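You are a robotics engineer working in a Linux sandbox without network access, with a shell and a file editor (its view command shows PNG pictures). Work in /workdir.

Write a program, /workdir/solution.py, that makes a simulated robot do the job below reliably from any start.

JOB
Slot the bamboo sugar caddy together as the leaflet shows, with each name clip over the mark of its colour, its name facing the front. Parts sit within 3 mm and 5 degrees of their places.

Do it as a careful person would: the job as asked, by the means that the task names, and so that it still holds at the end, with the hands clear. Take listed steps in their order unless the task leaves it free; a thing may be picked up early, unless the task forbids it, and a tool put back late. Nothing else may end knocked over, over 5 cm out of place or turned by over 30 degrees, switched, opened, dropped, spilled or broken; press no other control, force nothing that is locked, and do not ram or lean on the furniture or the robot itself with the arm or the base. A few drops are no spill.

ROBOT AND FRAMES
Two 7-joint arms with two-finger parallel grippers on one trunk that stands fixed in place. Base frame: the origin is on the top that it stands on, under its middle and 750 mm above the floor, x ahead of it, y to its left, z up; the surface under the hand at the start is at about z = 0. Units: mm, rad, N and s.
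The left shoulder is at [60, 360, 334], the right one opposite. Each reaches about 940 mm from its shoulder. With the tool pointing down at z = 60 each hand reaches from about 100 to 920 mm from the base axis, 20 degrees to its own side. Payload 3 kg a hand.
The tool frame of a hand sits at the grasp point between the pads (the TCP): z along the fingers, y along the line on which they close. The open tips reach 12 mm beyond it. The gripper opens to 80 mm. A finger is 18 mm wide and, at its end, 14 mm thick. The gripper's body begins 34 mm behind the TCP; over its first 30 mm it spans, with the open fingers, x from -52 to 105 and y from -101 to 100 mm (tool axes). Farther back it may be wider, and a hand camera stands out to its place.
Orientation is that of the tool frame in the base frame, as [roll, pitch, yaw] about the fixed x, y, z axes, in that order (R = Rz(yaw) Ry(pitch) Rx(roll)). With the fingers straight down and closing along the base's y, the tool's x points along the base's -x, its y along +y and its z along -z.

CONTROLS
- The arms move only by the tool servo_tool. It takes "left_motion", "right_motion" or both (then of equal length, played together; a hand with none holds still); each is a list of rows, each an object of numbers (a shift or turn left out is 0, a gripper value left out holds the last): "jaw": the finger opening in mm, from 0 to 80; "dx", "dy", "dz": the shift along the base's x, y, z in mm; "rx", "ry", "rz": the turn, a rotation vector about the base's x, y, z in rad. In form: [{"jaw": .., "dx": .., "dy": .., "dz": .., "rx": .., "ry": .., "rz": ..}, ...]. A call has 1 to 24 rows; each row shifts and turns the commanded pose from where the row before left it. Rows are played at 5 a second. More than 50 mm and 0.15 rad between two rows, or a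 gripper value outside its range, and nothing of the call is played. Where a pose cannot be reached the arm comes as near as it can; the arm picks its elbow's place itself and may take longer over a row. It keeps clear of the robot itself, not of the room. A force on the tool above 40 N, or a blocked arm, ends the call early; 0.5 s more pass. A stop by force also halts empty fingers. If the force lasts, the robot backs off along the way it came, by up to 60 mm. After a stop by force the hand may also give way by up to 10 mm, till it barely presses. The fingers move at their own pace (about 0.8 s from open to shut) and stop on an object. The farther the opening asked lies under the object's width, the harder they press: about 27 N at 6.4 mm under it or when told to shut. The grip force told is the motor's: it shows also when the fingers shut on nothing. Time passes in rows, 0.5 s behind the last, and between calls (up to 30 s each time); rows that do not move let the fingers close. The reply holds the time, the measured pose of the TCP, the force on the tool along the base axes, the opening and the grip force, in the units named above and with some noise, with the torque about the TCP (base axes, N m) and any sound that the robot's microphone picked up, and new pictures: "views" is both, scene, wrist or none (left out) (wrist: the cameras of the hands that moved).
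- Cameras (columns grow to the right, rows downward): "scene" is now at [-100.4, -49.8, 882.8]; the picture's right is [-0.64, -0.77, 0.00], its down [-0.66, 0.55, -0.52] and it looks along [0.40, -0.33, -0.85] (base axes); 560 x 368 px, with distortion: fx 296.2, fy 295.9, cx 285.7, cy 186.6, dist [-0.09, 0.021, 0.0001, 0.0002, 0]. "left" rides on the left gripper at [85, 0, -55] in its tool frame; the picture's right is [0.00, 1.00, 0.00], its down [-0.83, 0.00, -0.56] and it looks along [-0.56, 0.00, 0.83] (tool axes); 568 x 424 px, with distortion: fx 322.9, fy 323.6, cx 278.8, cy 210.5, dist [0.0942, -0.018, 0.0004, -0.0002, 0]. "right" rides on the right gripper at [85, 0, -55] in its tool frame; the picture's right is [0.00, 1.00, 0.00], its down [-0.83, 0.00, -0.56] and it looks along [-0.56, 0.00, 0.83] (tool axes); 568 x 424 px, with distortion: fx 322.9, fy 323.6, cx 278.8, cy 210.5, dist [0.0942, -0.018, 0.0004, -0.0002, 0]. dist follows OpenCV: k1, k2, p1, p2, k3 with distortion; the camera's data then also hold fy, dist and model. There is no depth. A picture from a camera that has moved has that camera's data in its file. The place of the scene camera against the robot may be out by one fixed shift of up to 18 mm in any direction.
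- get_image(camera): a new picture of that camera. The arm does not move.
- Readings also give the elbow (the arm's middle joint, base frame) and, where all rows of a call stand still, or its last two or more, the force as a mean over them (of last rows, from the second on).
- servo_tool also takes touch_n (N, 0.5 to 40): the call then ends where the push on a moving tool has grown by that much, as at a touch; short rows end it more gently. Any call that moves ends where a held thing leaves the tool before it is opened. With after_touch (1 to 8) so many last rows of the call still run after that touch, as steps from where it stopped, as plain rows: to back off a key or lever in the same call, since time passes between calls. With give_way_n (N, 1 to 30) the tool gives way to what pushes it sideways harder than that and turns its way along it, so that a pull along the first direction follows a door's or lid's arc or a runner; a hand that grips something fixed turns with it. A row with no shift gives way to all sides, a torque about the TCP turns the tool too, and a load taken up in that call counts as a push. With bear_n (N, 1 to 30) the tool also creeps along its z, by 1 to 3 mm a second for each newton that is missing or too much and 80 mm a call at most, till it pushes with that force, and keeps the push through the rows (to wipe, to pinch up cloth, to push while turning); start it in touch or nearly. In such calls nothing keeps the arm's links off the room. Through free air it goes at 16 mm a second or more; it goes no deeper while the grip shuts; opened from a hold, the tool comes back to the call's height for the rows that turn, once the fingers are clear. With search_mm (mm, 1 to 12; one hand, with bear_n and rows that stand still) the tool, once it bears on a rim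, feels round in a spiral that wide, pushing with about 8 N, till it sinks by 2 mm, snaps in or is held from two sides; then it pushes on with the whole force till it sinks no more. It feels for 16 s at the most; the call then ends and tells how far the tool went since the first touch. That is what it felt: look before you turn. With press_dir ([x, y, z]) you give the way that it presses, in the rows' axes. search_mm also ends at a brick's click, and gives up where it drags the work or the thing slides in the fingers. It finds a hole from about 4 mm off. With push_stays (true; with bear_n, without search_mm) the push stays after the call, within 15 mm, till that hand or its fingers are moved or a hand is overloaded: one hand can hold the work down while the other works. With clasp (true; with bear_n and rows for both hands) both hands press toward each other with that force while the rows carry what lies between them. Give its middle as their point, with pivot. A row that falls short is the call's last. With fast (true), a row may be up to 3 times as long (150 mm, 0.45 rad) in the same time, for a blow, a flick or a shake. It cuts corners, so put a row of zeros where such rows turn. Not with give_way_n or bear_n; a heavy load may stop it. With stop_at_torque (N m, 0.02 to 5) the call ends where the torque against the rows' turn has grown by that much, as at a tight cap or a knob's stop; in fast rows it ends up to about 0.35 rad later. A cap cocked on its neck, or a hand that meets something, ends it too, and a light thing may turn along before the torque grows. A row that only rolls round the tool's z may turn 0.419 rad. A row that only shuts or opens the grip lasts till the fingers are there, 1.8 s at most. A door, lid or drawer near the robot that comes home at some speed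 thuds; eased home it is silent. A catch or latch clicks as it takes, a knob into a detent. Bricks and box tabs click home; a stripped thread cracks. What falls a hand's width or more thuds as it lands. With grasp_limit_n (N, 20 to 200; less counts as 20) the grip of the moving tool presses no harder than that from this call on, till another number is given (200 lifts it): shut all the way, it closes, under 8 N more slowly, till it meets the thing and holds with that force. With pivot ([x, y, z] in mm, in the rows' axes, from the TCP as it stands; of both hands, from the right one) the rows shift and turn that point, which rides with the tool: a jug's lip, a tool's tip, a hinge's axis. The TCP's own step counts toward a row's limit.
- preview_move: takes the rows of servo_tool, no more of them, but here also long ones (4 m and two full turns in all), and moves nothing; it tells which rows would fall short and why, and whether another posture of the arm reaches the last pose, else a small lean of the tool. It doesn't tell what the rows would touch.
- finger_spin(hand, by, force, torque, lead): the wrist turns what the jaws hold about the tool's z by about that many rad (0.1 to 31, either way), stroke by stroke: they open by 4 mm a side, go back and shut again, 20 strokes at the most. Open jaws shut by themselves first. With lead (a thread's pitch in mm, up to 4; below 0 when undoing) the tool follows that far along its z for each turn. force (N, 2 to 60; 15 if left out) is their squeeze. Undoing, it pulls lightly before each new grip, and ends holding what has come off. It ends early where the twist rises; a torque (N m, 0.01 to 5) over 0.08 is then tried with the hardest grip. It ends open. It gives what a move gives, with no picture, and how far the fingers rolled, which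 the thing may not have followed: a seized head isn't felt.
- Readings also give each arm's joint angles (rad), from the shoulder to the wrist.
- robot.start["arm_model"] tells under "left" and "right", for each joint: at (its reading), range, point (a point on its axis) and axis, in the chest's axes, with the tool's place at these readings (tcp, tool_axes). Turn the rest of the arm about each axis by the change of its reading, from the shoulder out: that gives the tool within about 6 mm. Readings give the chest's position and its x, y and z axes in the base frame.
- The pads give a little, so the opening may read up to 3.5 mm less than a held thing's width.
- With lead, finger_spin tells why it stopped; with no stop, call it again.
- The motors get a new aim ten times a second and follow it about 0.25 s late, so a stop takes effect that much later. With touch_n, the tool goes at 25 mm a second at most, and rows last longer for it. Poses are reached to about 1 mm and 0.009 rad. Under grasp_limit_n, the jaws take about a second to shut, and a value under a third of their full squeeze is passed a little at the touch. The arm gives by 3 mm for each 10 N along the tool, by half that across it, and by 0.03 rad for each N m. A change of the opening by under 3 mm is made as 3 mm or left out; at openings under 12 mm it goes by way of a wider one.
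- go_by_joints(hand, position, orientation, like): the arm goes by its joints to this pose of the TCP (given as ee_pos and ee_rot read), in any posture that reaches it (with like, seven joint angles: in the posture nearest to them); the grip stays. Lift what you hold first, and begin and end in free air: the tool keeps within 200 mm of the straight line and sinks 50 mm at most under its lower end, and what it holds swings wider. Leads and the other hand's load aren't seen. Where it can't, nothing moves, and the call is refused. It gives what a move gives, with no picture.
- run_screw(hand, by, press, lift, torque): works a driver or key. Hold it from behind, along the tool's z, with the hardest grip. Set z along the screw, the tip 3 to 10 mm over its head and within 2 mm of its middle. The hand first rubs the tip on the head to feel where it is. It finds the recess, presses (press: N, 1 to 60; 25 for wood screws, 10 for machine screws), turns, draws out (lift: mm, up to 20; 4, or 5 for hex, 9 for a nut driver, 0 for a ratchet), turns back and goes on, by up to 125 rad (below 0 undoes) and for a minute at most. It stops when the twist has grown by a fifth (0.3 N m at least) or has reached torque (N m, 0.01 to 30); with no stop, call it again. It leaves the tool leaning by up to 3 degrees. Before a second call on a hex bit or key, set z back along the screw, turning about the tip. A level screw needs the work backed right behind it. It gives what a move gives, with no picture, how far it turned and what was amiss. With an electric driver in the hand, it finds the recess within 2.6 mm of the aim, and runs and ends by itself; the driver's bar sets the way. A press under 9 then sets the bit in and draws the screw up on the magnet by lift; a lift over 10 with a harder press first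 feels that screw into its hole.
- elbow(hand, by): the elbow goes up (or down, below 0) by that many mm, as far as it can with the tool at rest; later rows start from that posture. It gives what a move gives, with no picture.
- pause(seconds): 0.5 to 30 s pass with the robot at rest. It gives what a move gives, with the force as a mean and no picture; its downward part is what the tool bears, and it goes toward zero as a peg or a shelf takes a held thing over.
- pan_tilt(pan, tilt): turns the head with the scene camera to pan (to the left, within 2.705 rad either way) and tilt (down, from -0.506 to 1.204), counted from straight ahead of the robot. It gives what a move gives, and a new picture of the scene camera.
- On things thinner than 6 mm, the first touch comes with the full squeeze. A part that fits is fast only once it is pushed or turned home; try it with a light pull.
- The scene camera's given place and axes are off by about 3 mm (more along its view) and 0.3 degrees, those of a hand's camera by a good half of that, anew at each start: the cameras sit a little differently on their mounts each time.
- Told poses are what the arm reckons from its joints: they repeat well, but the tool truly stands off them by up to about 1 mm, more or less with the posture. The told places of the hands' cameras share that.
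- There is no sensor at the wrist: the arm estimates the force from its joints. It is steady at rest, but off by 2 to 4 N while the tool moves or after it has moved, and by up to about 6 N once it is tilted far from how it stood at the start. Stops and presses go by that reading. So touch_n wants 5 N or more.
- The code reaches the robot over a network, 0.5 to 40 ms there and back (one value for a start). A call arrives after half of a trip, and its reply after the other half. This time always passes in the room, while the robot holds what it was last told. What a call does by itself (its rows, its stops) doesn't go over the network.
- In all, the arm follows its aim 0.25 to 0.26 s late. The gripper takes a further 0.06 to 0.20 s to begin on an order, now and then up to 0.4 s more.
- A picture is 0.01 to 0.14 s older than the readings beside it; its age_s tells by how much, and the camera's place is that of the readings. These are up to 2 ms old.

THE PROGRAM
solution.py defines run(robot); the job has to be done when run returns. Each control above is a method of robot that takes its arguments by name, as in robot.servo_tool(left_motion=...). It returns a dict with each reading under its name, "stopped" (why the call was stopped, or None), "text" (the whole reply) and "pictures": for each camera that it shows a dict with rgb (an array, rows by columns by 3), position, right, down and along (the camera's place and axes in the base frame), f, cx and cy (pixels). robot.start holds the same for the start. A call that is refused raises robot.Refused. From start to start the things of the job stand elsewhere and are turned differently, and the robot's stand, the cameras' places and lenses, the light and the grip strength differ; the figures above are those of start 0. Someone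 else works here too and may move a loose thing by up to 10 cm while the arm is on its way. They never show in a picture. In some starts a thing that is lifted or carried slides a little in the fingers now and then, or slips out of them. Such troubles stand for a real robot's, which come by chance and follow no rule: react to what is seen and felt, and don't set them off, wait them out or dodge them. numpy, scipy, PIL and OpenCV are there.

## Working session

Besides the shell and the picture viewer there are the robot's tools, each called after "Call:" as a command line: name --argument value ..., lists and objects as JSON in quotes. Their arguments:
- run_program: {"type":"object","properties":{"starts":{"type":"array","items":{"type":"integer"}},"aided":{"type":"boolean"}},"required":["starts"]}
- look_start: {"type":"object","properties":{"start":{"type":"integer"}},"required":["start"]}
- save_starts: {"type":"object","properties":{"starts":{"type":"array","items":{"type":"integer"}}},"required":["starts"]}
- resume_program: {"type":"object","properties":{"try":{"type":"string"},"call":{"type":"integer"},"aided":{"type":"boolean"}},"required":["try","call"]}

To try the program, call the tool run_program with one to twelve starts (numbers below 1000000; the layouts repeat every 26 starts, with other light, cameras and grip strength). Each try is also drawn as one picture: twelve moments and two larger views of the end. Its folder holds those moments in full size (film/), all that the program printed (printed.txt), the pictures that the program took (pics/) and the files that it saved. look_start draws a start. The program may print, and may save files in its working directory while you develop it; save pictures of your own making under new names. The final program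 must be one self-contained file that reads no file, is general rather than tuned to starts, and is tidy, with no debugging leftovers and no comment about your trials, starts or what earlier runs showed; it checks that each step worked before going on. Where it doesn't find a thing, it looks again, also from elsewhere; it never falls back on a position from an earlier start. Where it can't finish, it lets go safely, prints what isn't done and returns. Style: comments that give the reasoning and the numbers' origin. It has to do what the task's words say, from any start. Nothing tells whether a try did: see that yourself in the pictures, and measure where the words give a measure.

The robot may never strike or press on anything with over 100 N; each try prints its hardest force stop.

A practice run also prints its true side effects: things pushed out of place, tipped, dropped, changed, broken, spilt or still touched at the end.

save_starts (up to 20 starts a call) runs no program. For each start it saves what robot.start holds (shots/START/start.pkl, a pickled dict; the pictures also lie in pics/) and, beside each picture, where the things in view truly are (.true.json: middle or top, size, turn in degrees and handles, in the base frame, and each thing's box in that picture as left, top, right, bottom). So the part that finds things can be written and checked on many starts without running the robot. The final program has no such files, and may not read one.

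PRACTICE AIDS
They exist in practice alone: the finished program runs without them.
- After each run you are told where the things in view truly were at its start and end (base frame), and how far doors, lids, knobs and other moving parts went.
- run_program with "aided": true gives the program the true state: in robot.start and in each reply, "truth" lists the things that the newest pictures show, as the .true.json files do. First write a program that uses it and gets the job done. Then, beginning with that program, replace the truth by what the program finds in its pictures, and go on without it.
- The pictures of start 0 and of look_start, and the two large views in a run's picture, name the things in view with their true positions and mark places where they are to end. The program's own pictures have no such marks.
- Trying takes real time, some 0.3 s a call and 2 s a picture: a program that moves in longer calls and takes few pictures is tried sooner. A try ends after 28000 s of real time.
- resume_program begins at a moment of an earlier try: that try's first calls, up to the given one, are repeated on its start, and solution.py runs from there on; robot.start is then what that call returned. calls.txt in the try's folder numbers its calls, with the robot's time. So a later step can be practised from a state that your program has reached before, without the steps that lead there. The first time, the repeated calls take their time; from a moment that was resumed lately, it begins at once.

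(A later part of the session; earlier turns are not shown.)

```bash
cd /workdir; sed -n 1,430p src/p8_job.py
```

```text
# ---------------------------------------------------------------- the job

Grip = collections.namedtuple("Grip", "fuss at width")   # `at`: the TCP in the part's frame
Plan = collections.namedtuple("Plan", "cost grip seat short pick place")

EYE = np.array([85.0, 0, -55])    # the hand camera in the tool's axes
EYE_DIP = 55.7                    # with the fingers down it looks down by this many degrees
SPREAD = 10                       # the jaws open this much wider than a part

MEETING = (450, 50, 380)          # where a part goes from hand to hand: over the counter, and high above its things
ASIDE = np.array([0, -300.0, 0])  # how far from there the right hand has room to turn; the left one's place is mirrored
BACK = flat(0, 0, -60)            # where a hand waits before it takes a part from the other, in its own axes

TOLERANCE = 3.0                   # the job allows a part to sit this many mm off its place
SEEN = 0.45                       # of the edge points of a thing that is there, more than this lie on edges

IN_SLOT = (2, 0.7, 1, 0.01, 0.005, 0.005)      # the play of a part in its holder or seat
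STANDING = (2, 0.7, 0.05, 0.01, 1e-4, 0.005)   # the same, with its height taken as known
IN_JAWS = (0.01, 1.5, 0.01, 1e-4, 1e-4, 0.015)  # how the shutting jaws shift and turn it
IN_HAND = (1.5, 1, 2, 0.003, 0.03, 0.01)        # how it may have slid between the pads
ASKEW = (3, 3, 3, 0.03, 0.03, 0.03)             # how far off it may be after a fall or in a makeshift grip


def tint(rgb):
    """A colour's direction away from grey: the same in light and in shade."""
    c = np.log(rgb) - np.log(rgb).mean()
    return c / (norm(c) + 0.1)


def tool_pose(x, z, turn, lean):
    return flat(x, 0, z, turn) @ pose(R=rot(1, math.radians(lean)) @ DOWN)


def camera_pose(target, distance, bearing, dip, roll=0, up=0):
    """The tool's pose that has the target `up` degrees above the middle of its camera's picture."""
    sight = rot(2, math.radians(bearing)) @ rot(1, math.radians(dip))
    R = sight @ rot(0, math.radians(roll)) @ rot(1, math.radians(up - EYE_DIP)) @ DOWN
    return pose(target - distance * sight[:, 0] - R @ EYE, R)


def face_grips(top, xs, depths, width=PLATE):
    """Grips by the two faces, at xs along the part and with the TCP at the depths under its top.

    Off the middle the part's own weight may turn it between the pads, and a shallow grip forgives
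    less sliding, so both count as fuss. A lean about the closing line helps the arm's reach.
    """
    return [Grip((x / 20) ** 2 + 0.5 * (depths[0] - deep) + (lean / 20) ** 2,
                 tool_pose(side * x, top - deep, turn, lean), width)
            for lean in (0, 8, -8, 16, -16, 24, -24, 32, 40) for x in xs for side in ((1, -1) if x else (1,))
            for deep in depths for turn in (0, 180)]


def end_grips(clear):
    """Grips of a clip by its ends, the tips `clear` mm above the rail; a clip stands only 5 mm above it."""
    return [Grip(15 + (lean / 20) ** 2, tool_pose(0, clear + 2.5 * math.tan(math.radians(abs(lean))), turn, lean)
                 @ flat(0, 0, -TIP), 40.0) for lean in (0, 10, -10, 18, -18, 25, -25) for turn in (90, -90)]


def rim_grips(shape, width):
    """Makeshift grips by the two faces, from every direction that the part itself leaves open."""
    (x0, _, z0), (x1, _, z1) = shape.bounds
    slab, grips = shape.slabs[0], []
    for spot in grid(np.eye(4), np.linspace(x0 + 8, x1 - 8, 9), [0], np.linspace(z0 + 8, z1 - 8, int((z1 - z0) / 20) + 2)):
        if slab.hides(np.eye(4), spot + (0, 50, 0), np.array([spot - (0, 50, 0)]))[0]:
            fuss = 10 + (norm(spot - shape.bounds.mean(0)) / 50) ** 2
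            grips += [Grip(fuss, tool_pose(*spot[::2], turn, lean), width)
                      for lean in range(0, 360, 20) for turn in (0, 180)]
    return [grip for grip in grips if gap(grip.at, HOUSING, shape.points) > 8]


def cross_grips(spans, leans=(0, 10, 20, 30)):
    """Makeshift grips of a plate that lies flat, across the spans (x, lower z, upper z) from either face.

    The tips reach the plate's middle plane. Leaning, they hold it only with their corners.
    """
    return [Grip(12 + (x / 50) ** 2 + (lean / 15) ** 2,
                 pose((x, 0, (z0 + z1) / 2), rot(0, side * math.pi / 2)) @ tool_pose(0, 0, turn, way * lean)
                 @ flat(9 * math.tan(math.radians(way * lean)), 0, -TIP), z1 - z0)
            for x, z0, z1 in spans for lean in leans for way in ((1, -1) if lean else (1,))
            for side in (1, -1) for turn in (0, 180)]


def wall_grips(height):
    """Across a wall between its slots or, if the jaws are too narrow for that, with a tip's corner in a slot."""
    if height < 80:
        return cross_grips([(side * x, 0, height) for x in (29, 87, 104) for side in (1, -1)])
    return cross_grips([(0, height / 2, height)], [45])


class Part(Thing):
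    """A part of the kit. It first meets the caddy `entry` above its seat; from `drop` above
    the seat down it is guided so well that it may be let go and slides home by its weight."""

    def __init__(self, name, shape, holder, home, grips, across, entry, drop, seats=()):
        super().__init__(name, shape, holder, home)
        self.holder, self.home = holder, home
        self.grips, self.entry, self.drop, self.seats = grips, entry, drop, seats
        self.makeshifts = rim_grips(shape, grips[0].width) + across
        self.bounds = shape.bounds
        self.rim = grid(np.eye(4), np.linspace(*self.bounds[:, 0], 9), [0], self.bounds[:, 2])
        self.sure = True       # False while its place is assumed rather than seen
        self.grip = None       # the grip with which it was last taken to be fitted
        self.awkward = False   # whether it is held with a makeshift grip
        self.last = None       # where (x, y) it left the fingers, if it did


class Moved(Trouble):
    """The base, a holder or the rail is not where it was."""

    def __init__(self, stand):
        super().__init__(f"the {stand.name} is not where it was")
        self.stand = stand


class Unreachable(Trouble):
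    """No posture of the arm will do."""


class Lost(Exception):
    """A step cannot be done, and trying again would not help."""


class Job:
    def __init__(self, robot):
        self.robot, self.scene = robot, Scene()
        self.arm, self.lookout = Arm(robot, "right"), Arm(robot, "left")
        self.base = Thing("caddy base", base_shape())
        self.fin_holder = Thing("fin holder", Shape(block(150, 190, 18)))
        self.wall_holder = Thing("wall holder", Shape(block(270, 274, 18)))
        self.rail = Thing("clip rail", Shape(block(270, 40, 7), Slab(box(-135, 135, 7, 40), PLATE)))
        # Homes are the holders' slots, measured like the shapes. A fin first meets the caddy with its tabs,
        # a wall and the sign at the top of the sides there, and a clip with its long leg.
        self.fins = [Part(f"fin {i + 1}", fin_shape(), self.fin_holder, flat(0, y, 18), face_grips(75, [0], [8]),
                          cross_grips([(0, 0, 75), (82, 0, 50)]), entry=11, drop=4, seats=[flat(0, place, FLOOR)])
                     for i, (y, place) in enumerate(zip((65, 0, -65), FIN_PLACES[::-1]))]
        self.walls = [Part(f"{name} cross wall", wall_shape(height), self.wall_holder, flat(x, 0, 5, 90),
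                           face_grips(height, [0, 29, 43, 72, 87], [8, 3]), wall_grips(height),
                           entry, drop, seats=[flat(place, 0, FLOOR, deg) for deg in (90, -90)])
                      for name, height, entry, drop, x, place in (("high", 100, 135, 40, -115, -82),
                                                                  ("middle", 75, 78, 32, -35, 0),
                                                                  ("low", 50, 50, 28, 115, 82))]
        self.sign = Part("header sign", sign_shape(), self.wall_holder, flat(45, 0, 5, 90),
                         face_grips(54, [0, 30, 60, 85], [10, 3]), cross_grips([(x, 0, 54) for x in range(-100, 101, 25)]),
                         entry=34, drop=8, seats=[flat(-82, 0, 117, deg) for deg in (90, -90)])
        self.clips = [Part("name clip", clip_shape(), self.rail, flat(x, 0, 40),
                           face_grips(5, [0], [8, 4, 0], 11.5) + end_grips(0.7), [], entry=24, drop=10)
                      for x in (-105, -35, 35, 105)]
        self.parts = [*self.fins, *self.walls, self.sign, *self.clips]
        self.vouched = []     # stands that were thought to have moved in this step, but had not
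        self.posted = False   # whether the left camera stands over the work
        self.rear = -140.0    # the elbow keeps ahead of this x: behind the robot are a wall and a window
        self.vantages = itertools.cycle([(0, 0), (50, 70), (-40, -60)])   # a failed survey is redone from elsewhere

    # ------------------------------------------------------------ getting about

    def obstacles(self, but=None):
        """Points on all that stands on the board: the upper edges, and a curtain down from them."""
        edges = [placed(t.shape.edges, t.T) for t in self.scene.things
                 if t is not but and t.on not in (self.arm.hand, self.lookout.hand)]
        tops = [rows[rows[:, 2:, 2].max(1) > 0.3, 0] for rows in edges]
        if not tops:
            return np.array([[0.0, 0, 0]])
        points = np.concatenate([np.concatenate(tops) - (0, 0, down) for down in range(0, 180, 8)])
        return points[points[:, 2] > 0]

    def load(self, arm=None):
        return next((p for p in self.parts if p.on is (arm or self.arm).hand), None)

    def feel(self):
        """Makes sure that the fingers still have their part, if any, between them."""
        for arm in (self.arm, self.lookout):
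            part = self.load(arm)
            if part and arm.width < 2:
                part.last = apply(part.T, part.bounds.mean(0))[:2]
                part.on, part.at, part.sure, part.awkward = part.holder, part.home, False, False
                raise Trouble("it has slipped from the fingers")

    def bulk(self):
        return Bulk(self.arm.width, self.load())

    def rise(self):
        """Lifts the right hand till it and its load are 25 mm above the highest thing on the board."""
        lack = self.obstacles()[:, 2].max() + 25 - apply(self.arm.aim, self.bulk().points)[:, 2].min()
        through = lack < 3 or self.arm.move(raised(self.arm.aim, lack), step=30)
        self.feel()
        if not through:
            raise Trouble("the hand was stopped on its way up")

    def make_way(self):
        """Moves the left hand up and over to its own side, out of the right arm's way."""
        T, self.posted = self.lookout.aim, False
        if T[1, 3] < 250:
            up = pose((*T[:2, 3], max(T[2, 3], 370)), T[:3, :3])
            self.lookout.move(up, pose((540, 260, 370), T[:3, :3]))
        if self.lookout.hand.T[1, 3] < 150:
            raise Trouble("the left hand cannot make way")

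    def travel(self, q):
        self.make_way()
        for stop in route(self.arm.q, q, self.bulk(), self.obstacles()[::3], self.rear):
            self.arm.swing(stop)
        self.arm.rest()

    def look(self, target, distance, dips, bearings, sights=None):
        """A picture of the target from the easiest of the given directions (degrees), earlier ones preferred.

        Above all, nothing should hide the points `sights`.
        """
        points, options = self.obstacles()[::3], []
        for (i, dip), (j, bearing), back in itertools.product(enumerate(dips), enumerate(bearings), (0, 100)):
            T = camera_pose(target, distance + back, bearing, dip)
            Q = postures(T)
            if len(Q) and self.bulk().gap(T, points) > 35:
                cost = strain(Q, self.rear) + 0.2 * norm(Q - self.arm.q, axis=1)
                hidden = 0 if sights is None else self.scene.hidden(apply(T, EYE), sights)
                options.append((cost.min() + i + 0.3 * j + back / 12 + 100 * hidden, Q[cost.argmin()]))
        if not options:
            raise Unreachable("there is no place to look from")
        self.travel(min(options, key=lambda o: o[0])[1])
        return self.arm.view()

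    def look_down(self, x, y):
        return self.look((x, y, 0), 430, (88, 78, 68), (0, 90, -90, 45, -45, 135, -135))

    def look_at_front(self, sights=None):
        bearings = heading(self.base.T) + 180 + np.array([0, 15, -15, 30, -30, 50, -50])
        return self.look(apply(self.base.T, np.array([FRONT, 0, 30])), 275, (54, 61, 68, 75), bearings, sights)

    def post_lookout(self, T):
        """Brings the left camera to where it sees the caddy and the face of a part at T.

        The hand that holds a plate sees it edge on, and so cannot tell how it has slid between the pads.
        """
        target, busy, options = self.base.T[:3, 3] + (0, 0, 130), skeleton(self.arm.q), []
        for bearing, distance, roll in itertools.product(range(205, 270, 15), (470, 550), (0, 30, 60, 90)):
            Q = postures(MIRROR @ camera_pose(target, distance, bearing, 29, roll, 8) @ MIRROR)
            if len(Q):
                cost = strain(Q, self.rear) + 0.2 * norm(Q - self.lookout.q, axis=1)
                q = Q[cost.argmin()]
                room = norm(skeleton(q)[:, None] * (1, -1, 1) - busy, axis=2).min() - 140
                askew = math.cos(math.radians(bearing - heading(T)))
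                if room > 40:
                    options.append((cost.min() + 10 * askew ** 2 + distance / 50 + (max(90 - room, 0) / 15) ** 2, q))
        if options:
            self.lookout.swing(min(options, key=lambda o: o[0])[1])
            self.lookout.rest()
            self.posted = True

    # ------------------------------------------------------------ finding

    def survey(self):
        """Finds base, holders and rail in the right arm's work area, and trues the camera on them."""
        # Three pictures cover the area. A fourth, from farther out, shows what stands close behind the caddy.
        dx, dy = next(self.vantages)
        views = [self.look_down(x + dx, y + dy) for x, y in ((360, -190), (360, -460), (360, -730), (520, -460))]
        stands = (self.base, self.wall_holder, self.fin_holder, self.rail)
        self.scene.things, self.arm.camera.at = [], np.eye(4)
        for stand in stands:
            self.scene.things += [stand] + [p for p in self.parts if p.on is stand]
            self.scene.search(views, stand, (380, -460), (250, 500))
        # The walls and the sign share one holder; their heights and lengths tell which stands in which slot.
        plates = [*self.walls, self.sign]
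        self.scene.choose(views, plates, itertools.permutations(plate.home for plate in plates))
        for plate in plates:
            plate.home = plate.at
        # The holders stand on a board at the counter's front edge, 580 mm from its back.
        self.rear = (self.fin_holder.T[0, 3] + self.wall_holder.T[0, 3]) / 2 - 555
        # The close looks come from the other side, so the camera's error shifts things the other way in them.
        first = [stand.at for stand in stands]
        names, front = self.read_names(), self.look_at_front()
        self.follow(self.base, front, trued=False)
        for stand, at in zip(stands, first):
            halfway = at @ nudge(apart(at, stand.at) / 2)
            stand.at = raised(halfway, BOARD - halfway[2, 3])
        free = {**{stand: ON_BOARD for stand in stands}, self.arm.camera: MOUNT}
        self.scene.fit([*views, names, front], free, (8, 6, 4, 3, 2, 2))
        for seen, stand in [([names], self.rail), ([front], self.base), *[(views, stand) for stand in stands]]:
            if self.scene.share(seen, stand) < SEEN:
                raise Trouble(f"the pictures disagree about the {stand.name}")

    def patch(self, view, points):
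        """The colours of the points."""
        if view.open_to(points, self.scene.bodies()).mean() < 0.9:
            raise Trouble("a clip or a mark is out of sight")
        return view.sample(view.rgb, view.project(points)[None])[0] + 1

    def read_names(self):
        """Reads each clip's colour, and turns its frame so that the lettered face is at -y."""
        side = -1 if apply(inv(self.rail.T), self.base.T[:3, 3])[1] > 0 else 1
        bearing = heading(self.rail.T) - 90 * side
        view = self.look(apply(self.rail.T, np.array([0, 0, 35])), 270, (50, 58), bearing + np.array([0, 20, -20]))
        self.follow(self.rail, view, trued=False)
        for clip in self.clips:
            x = clip.at[0, 3]
            face = self.patch(view, grid(self.rail.T @ flat(x, 0, 40), range(-16, 17), [6 * side], range(-13, 1)))
            clip.colour = np.median(self.patch(view, grid(clip.T, range(-14, 15, 2), (-2, 0, 2), [5.2])), 0)
            # White letters make a part of the face much paler than the rest of it.
            pale = face.min(1) / face.max(1)
            lettered = np.percentile(pale, 92) - np.percentile(pale, 25) > 0.1
            clip.at = clip.home = flat(x, 0, 40, 0 if lettered == (side < 0) else 180)
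        return view

    def read_marks(self):
        """Gives each clip its seat: over the mark whose colour is most like its own."""
        def spots():
            return [grid(self.base.T, [FRONT + 0.5], range(y - 9, y + 10, 2), (6.5, 8, 9.5)) for y in BAYS]

        view = self.look_at_front(np.concatenate(spots()))
        self.follow(self.base, view)
        marks = [np.median(self.patch(view, points), 0) for points in spots()]
        unlike = np.array([[norm(tint(c.colour) - tint(m)) for m in marks] for c in self.clips])
        order = min(itertools.permutations(range(4)), key=lambda o: unlike[range(4), o].sum())
        for clip, i in zip(self.clips, order):
            clip.seats = [flat(82, BAYS[i], FLOOR + 50, 90)]

    def follow(self, stand, view, trued=True):
        """Brings the place of the base, a holder or the rail up to date; raises Moved if it has left it."""
        if self.scene.support([view], self.scene.riders(stand))[1] < 60:
            return   # too few of its edge points are in sight to tell anything
        # Till the camera is trued, its error may show a thing some 15 mm off from one side to the other.
        before, spans, slack = (stand.at, NUDGED, 6) if trued else (stand.at, (17, 17, 7, 0, 0, 0), 22)
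        self.scene.snap([view], stand, spans)
        self.scene.fit([view], {stand: NEARBY})
        if norm(apart(before, stand.at)[:2]) > slack or self.scene.agreement([view], stand) < 0.35:
            stand.at = before
            if stand not in self.vouched:
                raise Moved(stand)

    def refind(self, stand):
        """Looks for a stand within 160 mm of its last place, from above and then from either side."""
        before, views = stand.at, []
        for aside in (0, 120, -120):
            views.append(self.look_down(before[0, 3], before[1, 3] + aside))
            self.scene.search(views, stand, before[:2, 3], (160, 160))
            if norm(apart(before, stand.at) / (4, 4, 4, 1, 1, 0.03)) < 1:
                # It has not moved: the picture that said so was too dark, and will be so again on the next try.
                return self.vouched.append(stand)
            if self.scene.share(views, stand) > SEEN:
                return
            stand.at = before
        raise Trouble(f"the {stand.name} is not to be found")

    def spot(self, part, views):
        """Measures a part that has dropped to the pose it is given, or has stuck up to 30 mm above that."""
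        at = part.at
        share = self.scene.track(views, part, IN_SLOT, (0, 10, 20, 30))
        part.sure = share > SEEN
        if part not in self.clips and self.off(part) < TOLERANCE:
            part.at = at   # its slots place a plate better than the pictures do
        return share

    def seek(self, part):
        """Looks whether a part is in its seat or in its holder; if need be, once more from higher up."""
        for dips in ((55, 65, 75), (80, 88)):
            finds = []
            for stand, at in ((self.base, part.seats[0]), (part.holder, part.home)):
                part.on, part.at, part.sure = stand, at, False
                view = self.look(part.T[:3, 3], 330, dips, heading(part.T) + np.array([90, -90, 60, -60, 120, -120]))
                self.follow(stand, view)
                if stand is self.rail:   # a clip may stand anywhere on it that the others leave free
                    ways = [way for way in np.arange(-120, 121, 2) - at[0, 3]
                            if all(abs(way - other) > 38 for other in self.neighbours(part))]
                    self.scene.choose([view], [part], [[flat(way, 0) @ at] for way in ways])
                finds.append((self.spot(part, [view]), stand, part.at))
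                part.sure = False
            # An empty seat has edges much like the part's, so the better of the two matches counts.
            share, part.on, part.at = max(finds, key=lambda find: find[0])
            part.sure = share > SEEN
            if part.sure:
                return
        self.hunt(part)

    def hunt(self, part):
        """Looks from all round for a part that has fallen: where it was lost, then by its holder and the caddy."""
        for middle in [m for m in (part.last, part.holder.T[:2, 3], self.base.T[:2, 3]) if m is not None]:
            part.on, part.at, views = part.holder, part.home, []
            for bearing in range(0, 360, 90):
                with contextlib.suppress(Unreachable):
                    views.append(self.look((*middle, 30), 380, (65, 73), bearing + np.array([0, 25, -25])))
            part.on, part.at, part.views = None, part.T, views
            self.scene.hunt(views, part, middle, 130 + part.bounds[1, 0])
            # A search of all poses finds more by chance than a fit does, so it needs a tenth more.
            part.sure = self.scene.share(views, part) > SEEN + 0.1
            if part.sure:
                part.last = apply(part.T, part.bounds.mean(0))[:2]
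                return
        raise Lost(f"the {part.name} is nowhere to be seen")

    def neighbours(self, clip):
        """How far along the rail the other clips stand from this one."""
        return [c.at[0, 3] - clip.at[0, 3] for c in self.clips if c.on is self.rail and c is not clip]

    def off(self, part):
        """By how many mm the part's corners at most stand off their places in the caddy.

        Slots and sides leave a plate less play along itself than a picture can tell, so that counts for clips only.
        """
        if part.on is not self.base or not part.sure:
            return math.inf
        rim, counts = part.rim, (part in self.clips, 1, 1)
        return min(norm((apply(inv(seat) @ part.at, rim) - rim) * counts, axis=1).max() for seat in part.seats)

    # ------------------------------------------------------------ planning a part's way

    def landing(self, part, T, grip, points, drop=0):
        """Cost, top posture and release height for the hand that holds the part at T."""
        tool = T @ grip.at
        # The part travels 25 mm above the highest thing on the board.
        rise = points[:, 2].max() + 25 - T[2, 3] - part.bounds[0, 2]
        cost, q = column(tool, (0, 0, rise), self.rear, apply(inv(grip.at), part.rim))
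        best = (math.inf, 0)
        if cost < 40:
            near = points[(norm(points[:, :2] - tool[:2, 3], axis=1) < 200) & (points[:, 2] > tool[2, 3] - 45)]
            near = np.concatenate([near, points[:1]])
            for short in range(0, drop + 1, 2):
                body, tips = (gap(raised(tool, short), b, near) for b in (HOUSING, finger_boxes(grip.width + SPREAD)))
                if body > 2.5 and tips > 0.4:
                    best = min(best, ((max(6 - body, 0) / 2) ** 2 + max(2.5 - tips, 0) ** 2 + short / 25, short))
                if body > 6 and tips > 2.5:
                    break
        return cost + best[0], q, best[1]

    def plan(self, part, home=None):
        """The grip and the seat with which the part is taken and put in with the least strain.

        With `home`, it goes to that pose in its holder instead. Where there is no way, the grip is None.
        """
        stand, seats, drop = (self.base, part.seats, part.drop) if home is None else (part.holder, [home], 0)
```

```bash
cd /workdir; sed -n 431,860p src/p8_job.py
```

```text
        points, held = self.obstacles(but=part), part is self.load()
        best = Plan(40, *[None] * 5)
        for grip in [Grip(0, inv(part.at), self.arm.width)] if held else sorted(part.grips, key=lambda g: g.fuss):
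            if grip.fuss >= best.cost or (not held and gap(grip.at, HOUSING, part.shape.points) < 6):
                continue
            cost, pick, _ = (0, self.arm.q, 0) if held else self.landing(part, part.T, grip, points)
            for seat in seats:
                if grip.fuss + cost < best.cost:
                    more, place, short = self.landing(part, stand.T @ seat, grip, points, drop)
                    if more < math.inf:
                        total = grip.fuss + cost + more + 0.1 * norm(place - pick)
                        best = min(best, Plan(total, grip, seat, short, pick, place), key=lambda p: p.cost)
        return best

    # ------------------------------------------------------------ handling a part

    def straddle(self, part, grip, q):
        """Brings the open fingers down on either side of a standing part, from the posture q above it."""
        arm = self.arm
        self.travel(q)
        self.follow(part.on, arm.view())
        if not arm.move(raised(part.T @ grip.at, 45), jaw=grip.width + SPREAD):
            raise Trouble("the hand was stopped above it")
        view = arm.view()
        self.follow(part.on, view)
        # Edge on, a plate's height shows only in its width, and the dark slot under it adds to that.
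        self.scene.fit([view], {part: STANDING}, (6, 4))
        part.sure = self.scene.track([view], part, STANDING, (0,), spans=(4, 0, 0, 0, 0, 0)) > SEEN
        if not part.sure:
            raise Trouble("it does not stand where it did")
        arm.move(part.T @ grip.at, step=5, touch=7)
        if (arm.hand.T - part.T @ grip.at)[2, 3] > 2:
            raise Trouble("the fingers met something")

    def rearrange(self, clip):
        """Makes a clip easier to fit: pushes it to an end of the rail, turns it round on it, or both.

        With the caddy close to the rail, the hand has room across the rail only beyond the caddy's corner,
        and only leaning away from it. That lean may be just the wrong one for the clip's seat.
        """
        here, others, about, offers = clip.at, self.neighbours(clip), flat(0, 0, 0, 180), []
        for way in (0, -115 - here[0, 3], 115 - here[0, 3]):
            if way == 0 or not any(min(way, 0) - 45 < other < max(way, 0) + 45 for other in others):
                clip.at, toll = flat(way, 0) @ here, 3 if way else 0
                offers.append((toll + self.plan(clip).cost, way, False))
                toll += 3 + self.plan(clip, clip.at @ about).cost
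                clip.at = clip.at @ about
                offers.append((toll + self.plan(clip).cost, way, True))
        clip.at = here
        _, way, turn = min(offers)
        if way:
            self.shunt(clip, way)
        if turn and (plan := self.plan(clip, clip.at @ about)).grip:
            self.pick(clip, plan)
            clip.home = plan.seat
            self.put_back(clip)

    def shunt(self, clip, way):
        """Pushes a clip that many mm along the rail."""
        arm, points, pushes = self.arm, self.obstacles(but=clip), []
        for grip in end_grips(1.8):   # a tip that rubs on the rail would drag it along
            stops = [self.landing(clip, self.rail.T @ flat(x, 0) @ clip.at, grip, points)
                     for x in np.linspace(0, way, 5)]
            pushes.append((grip.fuss + max(stop[0] for stop in stops), grip, stops[0][1]))
        cost, grip, q = min(pushes, key=lambda p: p[0])
        if cost == math.inf:
            return
        self.straddle(clip, grip, q)
        # One open finger does the pushing, once it has closed the gap of half the spread.
        along, play, begin = self.rail.T[:3, 0] * np.sign(way), SPREAD / 2, arm.hand.T[:3, 3]
        arm.move(pose(along * (abs(way) + play)) @ arm.aim, step=5, touch=7)
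        gone = max((arm.hand.T[:3, 3] - begin) @ along - play, 0)
        clip.at = clip.home = flat(gone * np.sign(way), 0) @ clip.at
        arm.move(pose(-play * along) @ arm.aim)
        self.rise()

    def pick(self, part, plan):
        """Grips a part and lifts it. If it slides on the way out of its slot, it is set back and let go."""
        arm = self.arm
        self.straddle(part, plan.grip, plan.pick)
        part.grip = plan.grip
        arm.grip(0)
        stood, low, width = (part.on, part.at), arm.aim, arm.width
        if abs(width - plan.grip.width) < 2.5:
            part.hand_over(arm.hand)
            self.scene.fit([arm.view()], {part: IN_JAWS}, (14, 9, 6, 4, 3))
            # The opening is steady to 0.1 mm, and pads that hold only by their ends give more than that.
            if arm.move(raised(low, 28), step=7) and arm.width > width - 0.15:
                return self.rise()
            if arm.width > 2:
                arm.move(low, step=4, touch=6)
                if (arm.hand.T - low)[2, 3] < 3:   # had it slid, it would have touched down sooner
                    return self.rise()
        arm.grip(plan.grip.width + SPREAD)
        part.on, part.at = stood
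        raise Trouble("it slips from the fingers")

    def side_views(self):
        """The left camera's picture, trued on the caddy, so that what it shows is measured against that."""
        if not self.posted:
            return []
        view, caddy = self.lookout.view(self.arm), self.scene.riders(self.base)
        self.scene.snap([view], self.lookout.camera, (0, 0, 0, 0.012, 0.012, 0), caddy)
        self.scene.fit([view], {self.lookout.camera: MOUNT}, things=caddy)
        return [view]

    def gauge(self, part):
        """Measures how the held part hangs over the caddy."""
        self.feel()
        own = self.arm.view()
        self.follow(self.base, own)
        self.scene.fit([own], {part: IN_JAWS}, (9, 6, 4))
        self.scene.track([own, *self.side_views()], part, IN_HAND, (0, -10, -20))

    def sink(self, part, T, step=2.5):
        """Lowers the held part to the pose T, and returns by how much it falls short.

        A brush with a bevel ends a move too, so it goes on for as long as it gets deeper by more than
        the arm gives.
        """
        while True:
            before = part.T[2, 3]
            through = self.arm.move(T @ inv(part.at), step=step, touch=15)
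            self.feel()
            height = part.T[2, 3]
            if through or height - T[2, 3] < 2.5 or before - height < 2.5:
                return height - T[2, 3]

    def enter(self, part, plan, aside):
        """Feeds the held part into its slots, `aside` off its middle; False if it has caught."""
        arm = self.arm

        def above(height, along=0.0, slant=0.0):
            return self.base.T @ plan.seat @ pose((along + aside, 0, height), rot(1, slant))

        # A wall has about a millimetre of play between the sides. If an end lands on one, the wall turns
        # between the pads and wedges. So it goes in on a slant, one end 8 mm ahead of the other, each
        # kept 1.2 mm towards the middle as it passes the side's top.
        shy, slant = (1.2, 0.035) if part in self.walls else (0, 0)
        # The high wall stands in line with the sign's slots, so its ends meet the sides at their roots.
        gate = SIGN_ROOT - FLOOR if part is self.walls[0] else part.entry
        if not arm.move(above(part.entry + 10, -shy, slant) @ inv(part.at), step=25):
            return False
        self.gauge(part)
        arm.move(above(part.entry + 7, -shy, slant) @ inv(part.at), step=5)
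        for height, along, tilt in ((-1, -shy, slant), (-1, shy, slant), (-6, shy, 0), (-8, 0, 0)):
            if self.sink(part, above(gate + height, along, tilt)) > 3:
                return False
        if part not in self.clips:
            before = part.at
            self.scene.track(self.side_views(), part, IN_HAND, (0,))
            if abs(apart(before, part.at)[4]) * part.bounds[1, 0] > 3:
                return False
            part.at = before
        # If the hand has room to go all the way, it aims 2 mm past the seat; the arm's give takes that up with 7 N.
        depth = plan.short or -2
        return depth + self.sink(part, above(depth), step=4) < part.drop + 3

    def insert(self, part, plan):
        arm = self.arm
        self.travel(plan.place)
        self.post_lookout(self.base.T @ plan.seat)
        self.gauge(part)
        for aside in (0, 0, 1, -1):
            if self.enter(part, plan, aside):
                return self.release(part, self.base, plan.seat)
            arm.move(raised(arm.aim, (self.base.T @ plan.seat)[2, 3] + part.entry + 20 - part.T[2, 3]), step=8)
            self.gauge(part)
        raise Trouble("it does not go in")

    def release(self, part, stand, at):
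        self.arm.grip(self.arm.width + SPREAD)
        part.on, part.at = stand, at
        self.arm.move(raised(self.arm.aim, 40), step=15)

    def check(self, part):
        """Looks whether a part that was let go has slid home."""
        own, part.sure = self.arm.view(), False
        self.follow(self.base, own)
        self.spot(part, [own, *self.side_views()])
        self.rise()
        if self.off(part) >= TOLERANCE:
            part.sure = False   # so it gets a second look, from elsewhere, before it is taken out again
            raise Trouble("it is not seen to slide home")

    def put_back(self, part):
        """Sets the held part into its holder."""
        plan = self.plan(part, part.home)
        if not plan.grip:
            raise Trouble("there is no way back to its holder")
        self.travel(plan.place)
        self.follow(part.holder, self.arm.view())
        self.arm.move(raised(part.holder.T @ part.home, 45) @ inv(part.at), step=25)
        view = self.arm.view()
        self.follow(part.holder, view)
        self.scene.track([view], part, IN_HAND, (0, -10))
        if self.sink(part, part.holder.T @ part.home, step=4) > 6:
            raise Trouble("it does not go back into its holder")
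        self.release(part, part.holder, part.home)
        self.rise()

    def let_go(self):
        """Frees the hands after a step has failed: a part goes back, or else is set down where it hangs."""
        part = self.load()
        if part and not part.awkward:
            with contextlib.suppress(Lost):
                self.insist(self.put_back, part, tries=3)
        for arm in (self.arm, self.lookout):
            if part := self.load(arm):
                arm.move(raised(arm.aim, -part.T[2, 3] - 100), step=5, touch=7)
                arm.grip(arm.width + SPREAD)
                part.hand_over(None)
                arm.move(raised(arm.aim @ BACK, 60), step=15)

    # ------------------------------------------------------------ a part that has fallen

    def shareable(self, part, grip):
        """The makeshift grips that leave room for another hand with that grip, the hands 45 degrees apart or more."""
        other = apply(grip.at, Bulk(grip.width + SPREAD).points)
        hand = Bulk(part.makeshifts[0].width + SPREAD)
        return [g for g in part.makeshifts
                if g.width == part.makeshifts[0].width and g.at[:3, 2] @ grip.at[:3, 2] < 0.7 and hand.gap(g.at, other) > 6]

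    def plan_fetch(self, part):
        """The easiest grip on a fallen part, the direction from which the hand comes, and the posture above that."""
        others, points = self.obstacles(but=part), self.obstacles()
        top, floor = points[:, 2].max(), apply(part.T, part.shape.points)[:, 2].min()
        others, points = (p[norm(p[:, :2] - part.last, axis=1) < 350] for p in (others, points))
        go_betweens, best = self.shareable(part, part.grip), (40, None, None, None)
        for grip in sorted(part.grips + part.makeshifts, key=lambda g: g.fuss):
            tool, hand = part.T @ grip.at, Bulk(min(grip.width + SPREAD, 80))
            if grip.fuss >= best[0] or tool[2, 2] > -0.2 or gap(grip.at, HOUSING, part.shape.points) < 6:
                continue
            # The fingers slide along the faces that they are to grip, as straight from above as these allow.
            way = np.array([0, 0, 1]) - tool[2, 1] * tool[:3, 1] - 0.2 * tool[:3, 2]
            way /= norm(way)
            above = pose(45 * way) @ tool
            # The body keeps above the holders' tops, which are 26 high; the tips above what the part rests on.
            if (apply(tool, filled(HOUSING))[:, 2].min() < 30 or apply(tool, hand.points)[:, 2].min() < floor - 1
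                    or gap(tool, HOUSING, others) < 4 or hand.gap(tool, others) < 0.5 or hand.gap(above, points) < 3):
                continue
            load = apply(inv(grip.at), part.rim)
            (down, q), (up, _) = (column(T, (0, 0, top + 25 - floor), self.rear, load) for T in (above, tool))
            cost = grip.fuss + max(down, up) + max(2.5 - hand.gap(tool, others), 0)
            usual = any(grip is g for g in part.grips)
            if cost < best[0] and (usual or any(g is h for g in self.shareable(part, grip) for h in go_betweens)):
                best = (cost, grip, way, q)
        if not best[1]:
            raise Lost(f"the hand cannot get at the {part.name} where it has fallen")
        return best[1:]

    def fetch(self, part):
        """Picks up a part from where it has fallen."""
        arm, (grip, way, q) = self.arm, self.plan_fetch(part)
        self.travel(q)
        part.sure = False
        if arm.move(pose(45 * way) @ part.T @ grip.at, step=25, jaw=grip.width + SPREAD):
            self.scene.fit([*part.views, arm.view()], {part: ASKEW}, (7, 5, 3, 2))
            tool = part.T @ grip.at
            arm.move(pose(20 * way) @ tool, tool, step=5, touch=7)
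            if (arm.hand.T - tool)[:3, 3] @ way < 2:
                if grip.width > 20:   # across the part, the tips go on down to what it lies on
                    arm.move(pose(-5 * way) @ tool, step=1.5, touch=5)
                arm.grip(0)
                if abs(arm.width - grip.width) < 2.5:
                    part.hand_over(arm.hand)
                    part.sure, part.awkward = True, all(grip is not g for g in part.grips)
                    arm.move(raised(arm.aim, 28), step=7)
                    return self.rise()
                arm.grip(grip.width + SPREAD)
            arm.move(pose(45 * way) @ tool, step=10)
        for grips in (part.grips, part.makeshifts):
            grips[:] = [g._replace(fuss=g.fuss + 5) if g is grip else g for g in grips]
        raise Trouble("the fingers get no hold of it")

    def plan_meeting(self, part, giver, taker, grips):
        """The part's pose at the meeting, the taker's grip, and the posture aside from which either arm comes."""
        def way_in(arm, tool, load):
            # Each hand points toward the other's side, so that the arms keep to their own, and stays high up.
            T = arm.mirror @ tool @ arm.mirror
            if T[1, 2] < 0.25 or apply(tool, Bulk(80).points)[:, 2].min() < 220:
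                return math.inf, None
            return column(T, ASIDE, self.rear, apply(arm.mirror @ inv(tool) @ at, part.rim) if load else np.zeros((1, 3)))

        def parts_freely(leaving, tool, staying, other):
            """Whether the hand at `tool`, opened, can back off and move aside from the other one and the part."""
            points = np.concatenate([apply(other, Bulk(staying).points), apply(at, filled(part.bounds[None]))])
            hand, aside = Bulk(80 if leaving > 20 else 30), np.sign(-tool[1, 2]) * np.array([0, 1, 0])
            return all(hand.gap(pose(s * aside) @ tool @ BACK, points) > 15 for s in range(0, 400, 25))

        hold, meetings, options = inv(part.at), [], []
        for R in Rotation.random(400, 0).as_matrix():
            at = pose(MEETING - R @ part.bounds.mean(0), R)
            meetings.append((*way_in(giver, at @ hold, True), at))
        for cost, q, at in sorted(meetings, key=lambda m: m[0])[:60]:
            for grip in sorted(grips, key=lambda g: g.fuss)[:30]:
                more, q_taker = way_in(taker, at @ grip.at @ BACK, True)
                options.append((grip.fuss + cost + more, cost + more, at, grip, q, q_taker))
        for _, cost, at, grip, q, q_taker in sorted(options, key=lambda o: o[0]):
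            if (cost < 20 and parts_freely(grip.width, at @ grip.at, giver.width, at @ hold)
                    and parts_freely(giver.width, at @ hold, grip.width, at @ grip.at)):
                return at, grip, {giver: q, taker: q_taker}
        raise Lost(f"the hands cannot pass the {part.name} between them")

    def pass_on(self, part, giver, taker, grips):
        """Passes a part from one hand to the other. Each turns on its own side and then comes straight across."""
        at, grip, aside = self.plan_meeting(part, giver, taker, grips)
        self.travel(aside[self.arm])
        self.lookout.swing(aside[self.lookout])
        try:
            giver.move(at @ inv(part.at))
            taker.move(at @ grip.at @ BACK, jaw=grip.width + 2 * SPREAD)
            self.feel()
            self.scene.fit([giver.view(taker), taker.view(giver)], {part: ASKEW}, (14, 9, 6, 4, 3))
            tool = part.T @ grip.at
            taker.move(tool @ flat(0, 0, -35), tool, step=5, touch=7)
            if norm(apart(tool, taker.hand.T)[:3]) < 3:
                taker.grip(0)
                if abs(taker.width - grip.width) < 2.5:
                    part.on, part.at = taker.hand, inv(grip.at)
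            empty = giver if part.on is taker.hand else taker
            empty.grip(empty.width + 2 * SPREAD)
            empty.move(empty.aim @ BACK, step=10)
        finally:
            for arm in (giver, taker):
                arm.move(pose(apply(arm.mirror, ASIDE)) @ arm.aim)
        self.feel()
        if part.on is not taker.hand:
            raise Trouble("the other hand gets no hold of it")

    def regrip(self, part):
        """Changes from a makeshift grip to the one for fitting, by way of the left hand."""
        if part.on is self.arm.hand:
            now = self.shareable(part, Grip(0, inv(part.at), self.arm.width))
            self.pass_on(part, self.arm, self.lookout,
                         [g for g in self.shareable(part, part.grip) if any(g is h for h in now)])
        self.pass_on(part, self.lookout, self.arm, [part.grip])
        part.awkward = False

    # ------------------------------------------------------------ the whole job

    def insist(self, step, *arguments, tries=7):
        """Takes a step till it works out. Between the tries it finds again what someone has moved."""
        trouble, self.vouched = None, []
        for _ in range(tries):
            try:
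                if trouble:
                    self.rise()
                if isinstance(trouble, Moved):
                    self.refind(trouble.stand)
                return step(*arguments)
            except Trouble as new:
                trouble = new
        raise Lost(trouble)

    def fit_in(self, part, within=TOLERANCE):
        """Brings a part into its seat, from wherever it is, unless it is within so many mm of it."""
        if not part.sure:
            self.seek(part)
        if self.off(part) < within:
            return
        if part.on is None:
            self.fetch(part)
        if part.awkward:
            self.regrip(part)
        if part is self.load() and not self.plan(part).grip:
            self.put_back(part)
        plan = self.plan(part)
        if part.on is self.rail and plan.cost > 8:
            self.rearrange(part)
            plan = self.plan(part)
        if not plan.grip:
            raise Lost("the hand cannot reach it or its place")
        if part is not self.load():
            try:
                self.pick(part, plan)
            except Moved:
                raise
            except Trouble:
                # It may now sit askew on an end of its slot, so it is measured anew, and other grips get a chance.
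                part.sure = False
                part.grips = [g._replace(fuss=g.fuss + 2) if g is plan.grip else g for g in part.grips]
                raise
        self.insert(part, plan)
        self.check(part)

    def inspect(self, clips):
        """Measures the clips from the front, where a shift along the wall shows best."""
        view = self.look_at_front()
        self.follow(self.base, view)
        for clip in clips:
            clip.sure = self.scene.track([view], clip, IN_SLOT, (0,)) > SEEN

    def work(self):
        self.insist(self.survey)
        # The leaflet's order. Each plate slots over those before it, so the job ends with one that fails.
        for part in [*self.fins, *self.walls, self.sign]:
            self.insist(self.fit_in, part)
        self.insist(self.read_marks)
        # The caddy's high back is what stands in the hand's way, so the clip farthest from it goes first.
        back = apply(self.base.T, np.array([-FRONT, 0, 0]))
        clips = sorted(self.clips, key=lambda c: -norm(c.T[:3, 3] - back))
        # Nothing stops a clip along its wall, so one that is seen to be 2 mm off is set again.
        for _ in range(3):
            for clip in list(clips):
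                try:
                    self.insist(self.fit_in, clip, 2)
                except Lost as reason:
                    print(f"A {clip.name} cannot be fitted: {reason}")
                    clips.remove(clip)
                    self.let_go()
                    self.rise()
            self.insist(self.inspect, clips)
            if all(self.off(clip) < 2 for clip in clips):
                return


def run(robot):
    job = Job(robot)
    try:
        job.work()
    except (Trouble, Lost, robot.Refused) as reason:
        print(f"The job is broken off: {reason}")
        job.let_go()
        job.arm.move(raised(job.arm.aim, 50))
    undone = [part.name for part in job.parts if job.off(part) >= TOLERANCE]
    print(f"Not in place: {', '.join(undone)}." if undone else "All parts were seen in their places.")
```

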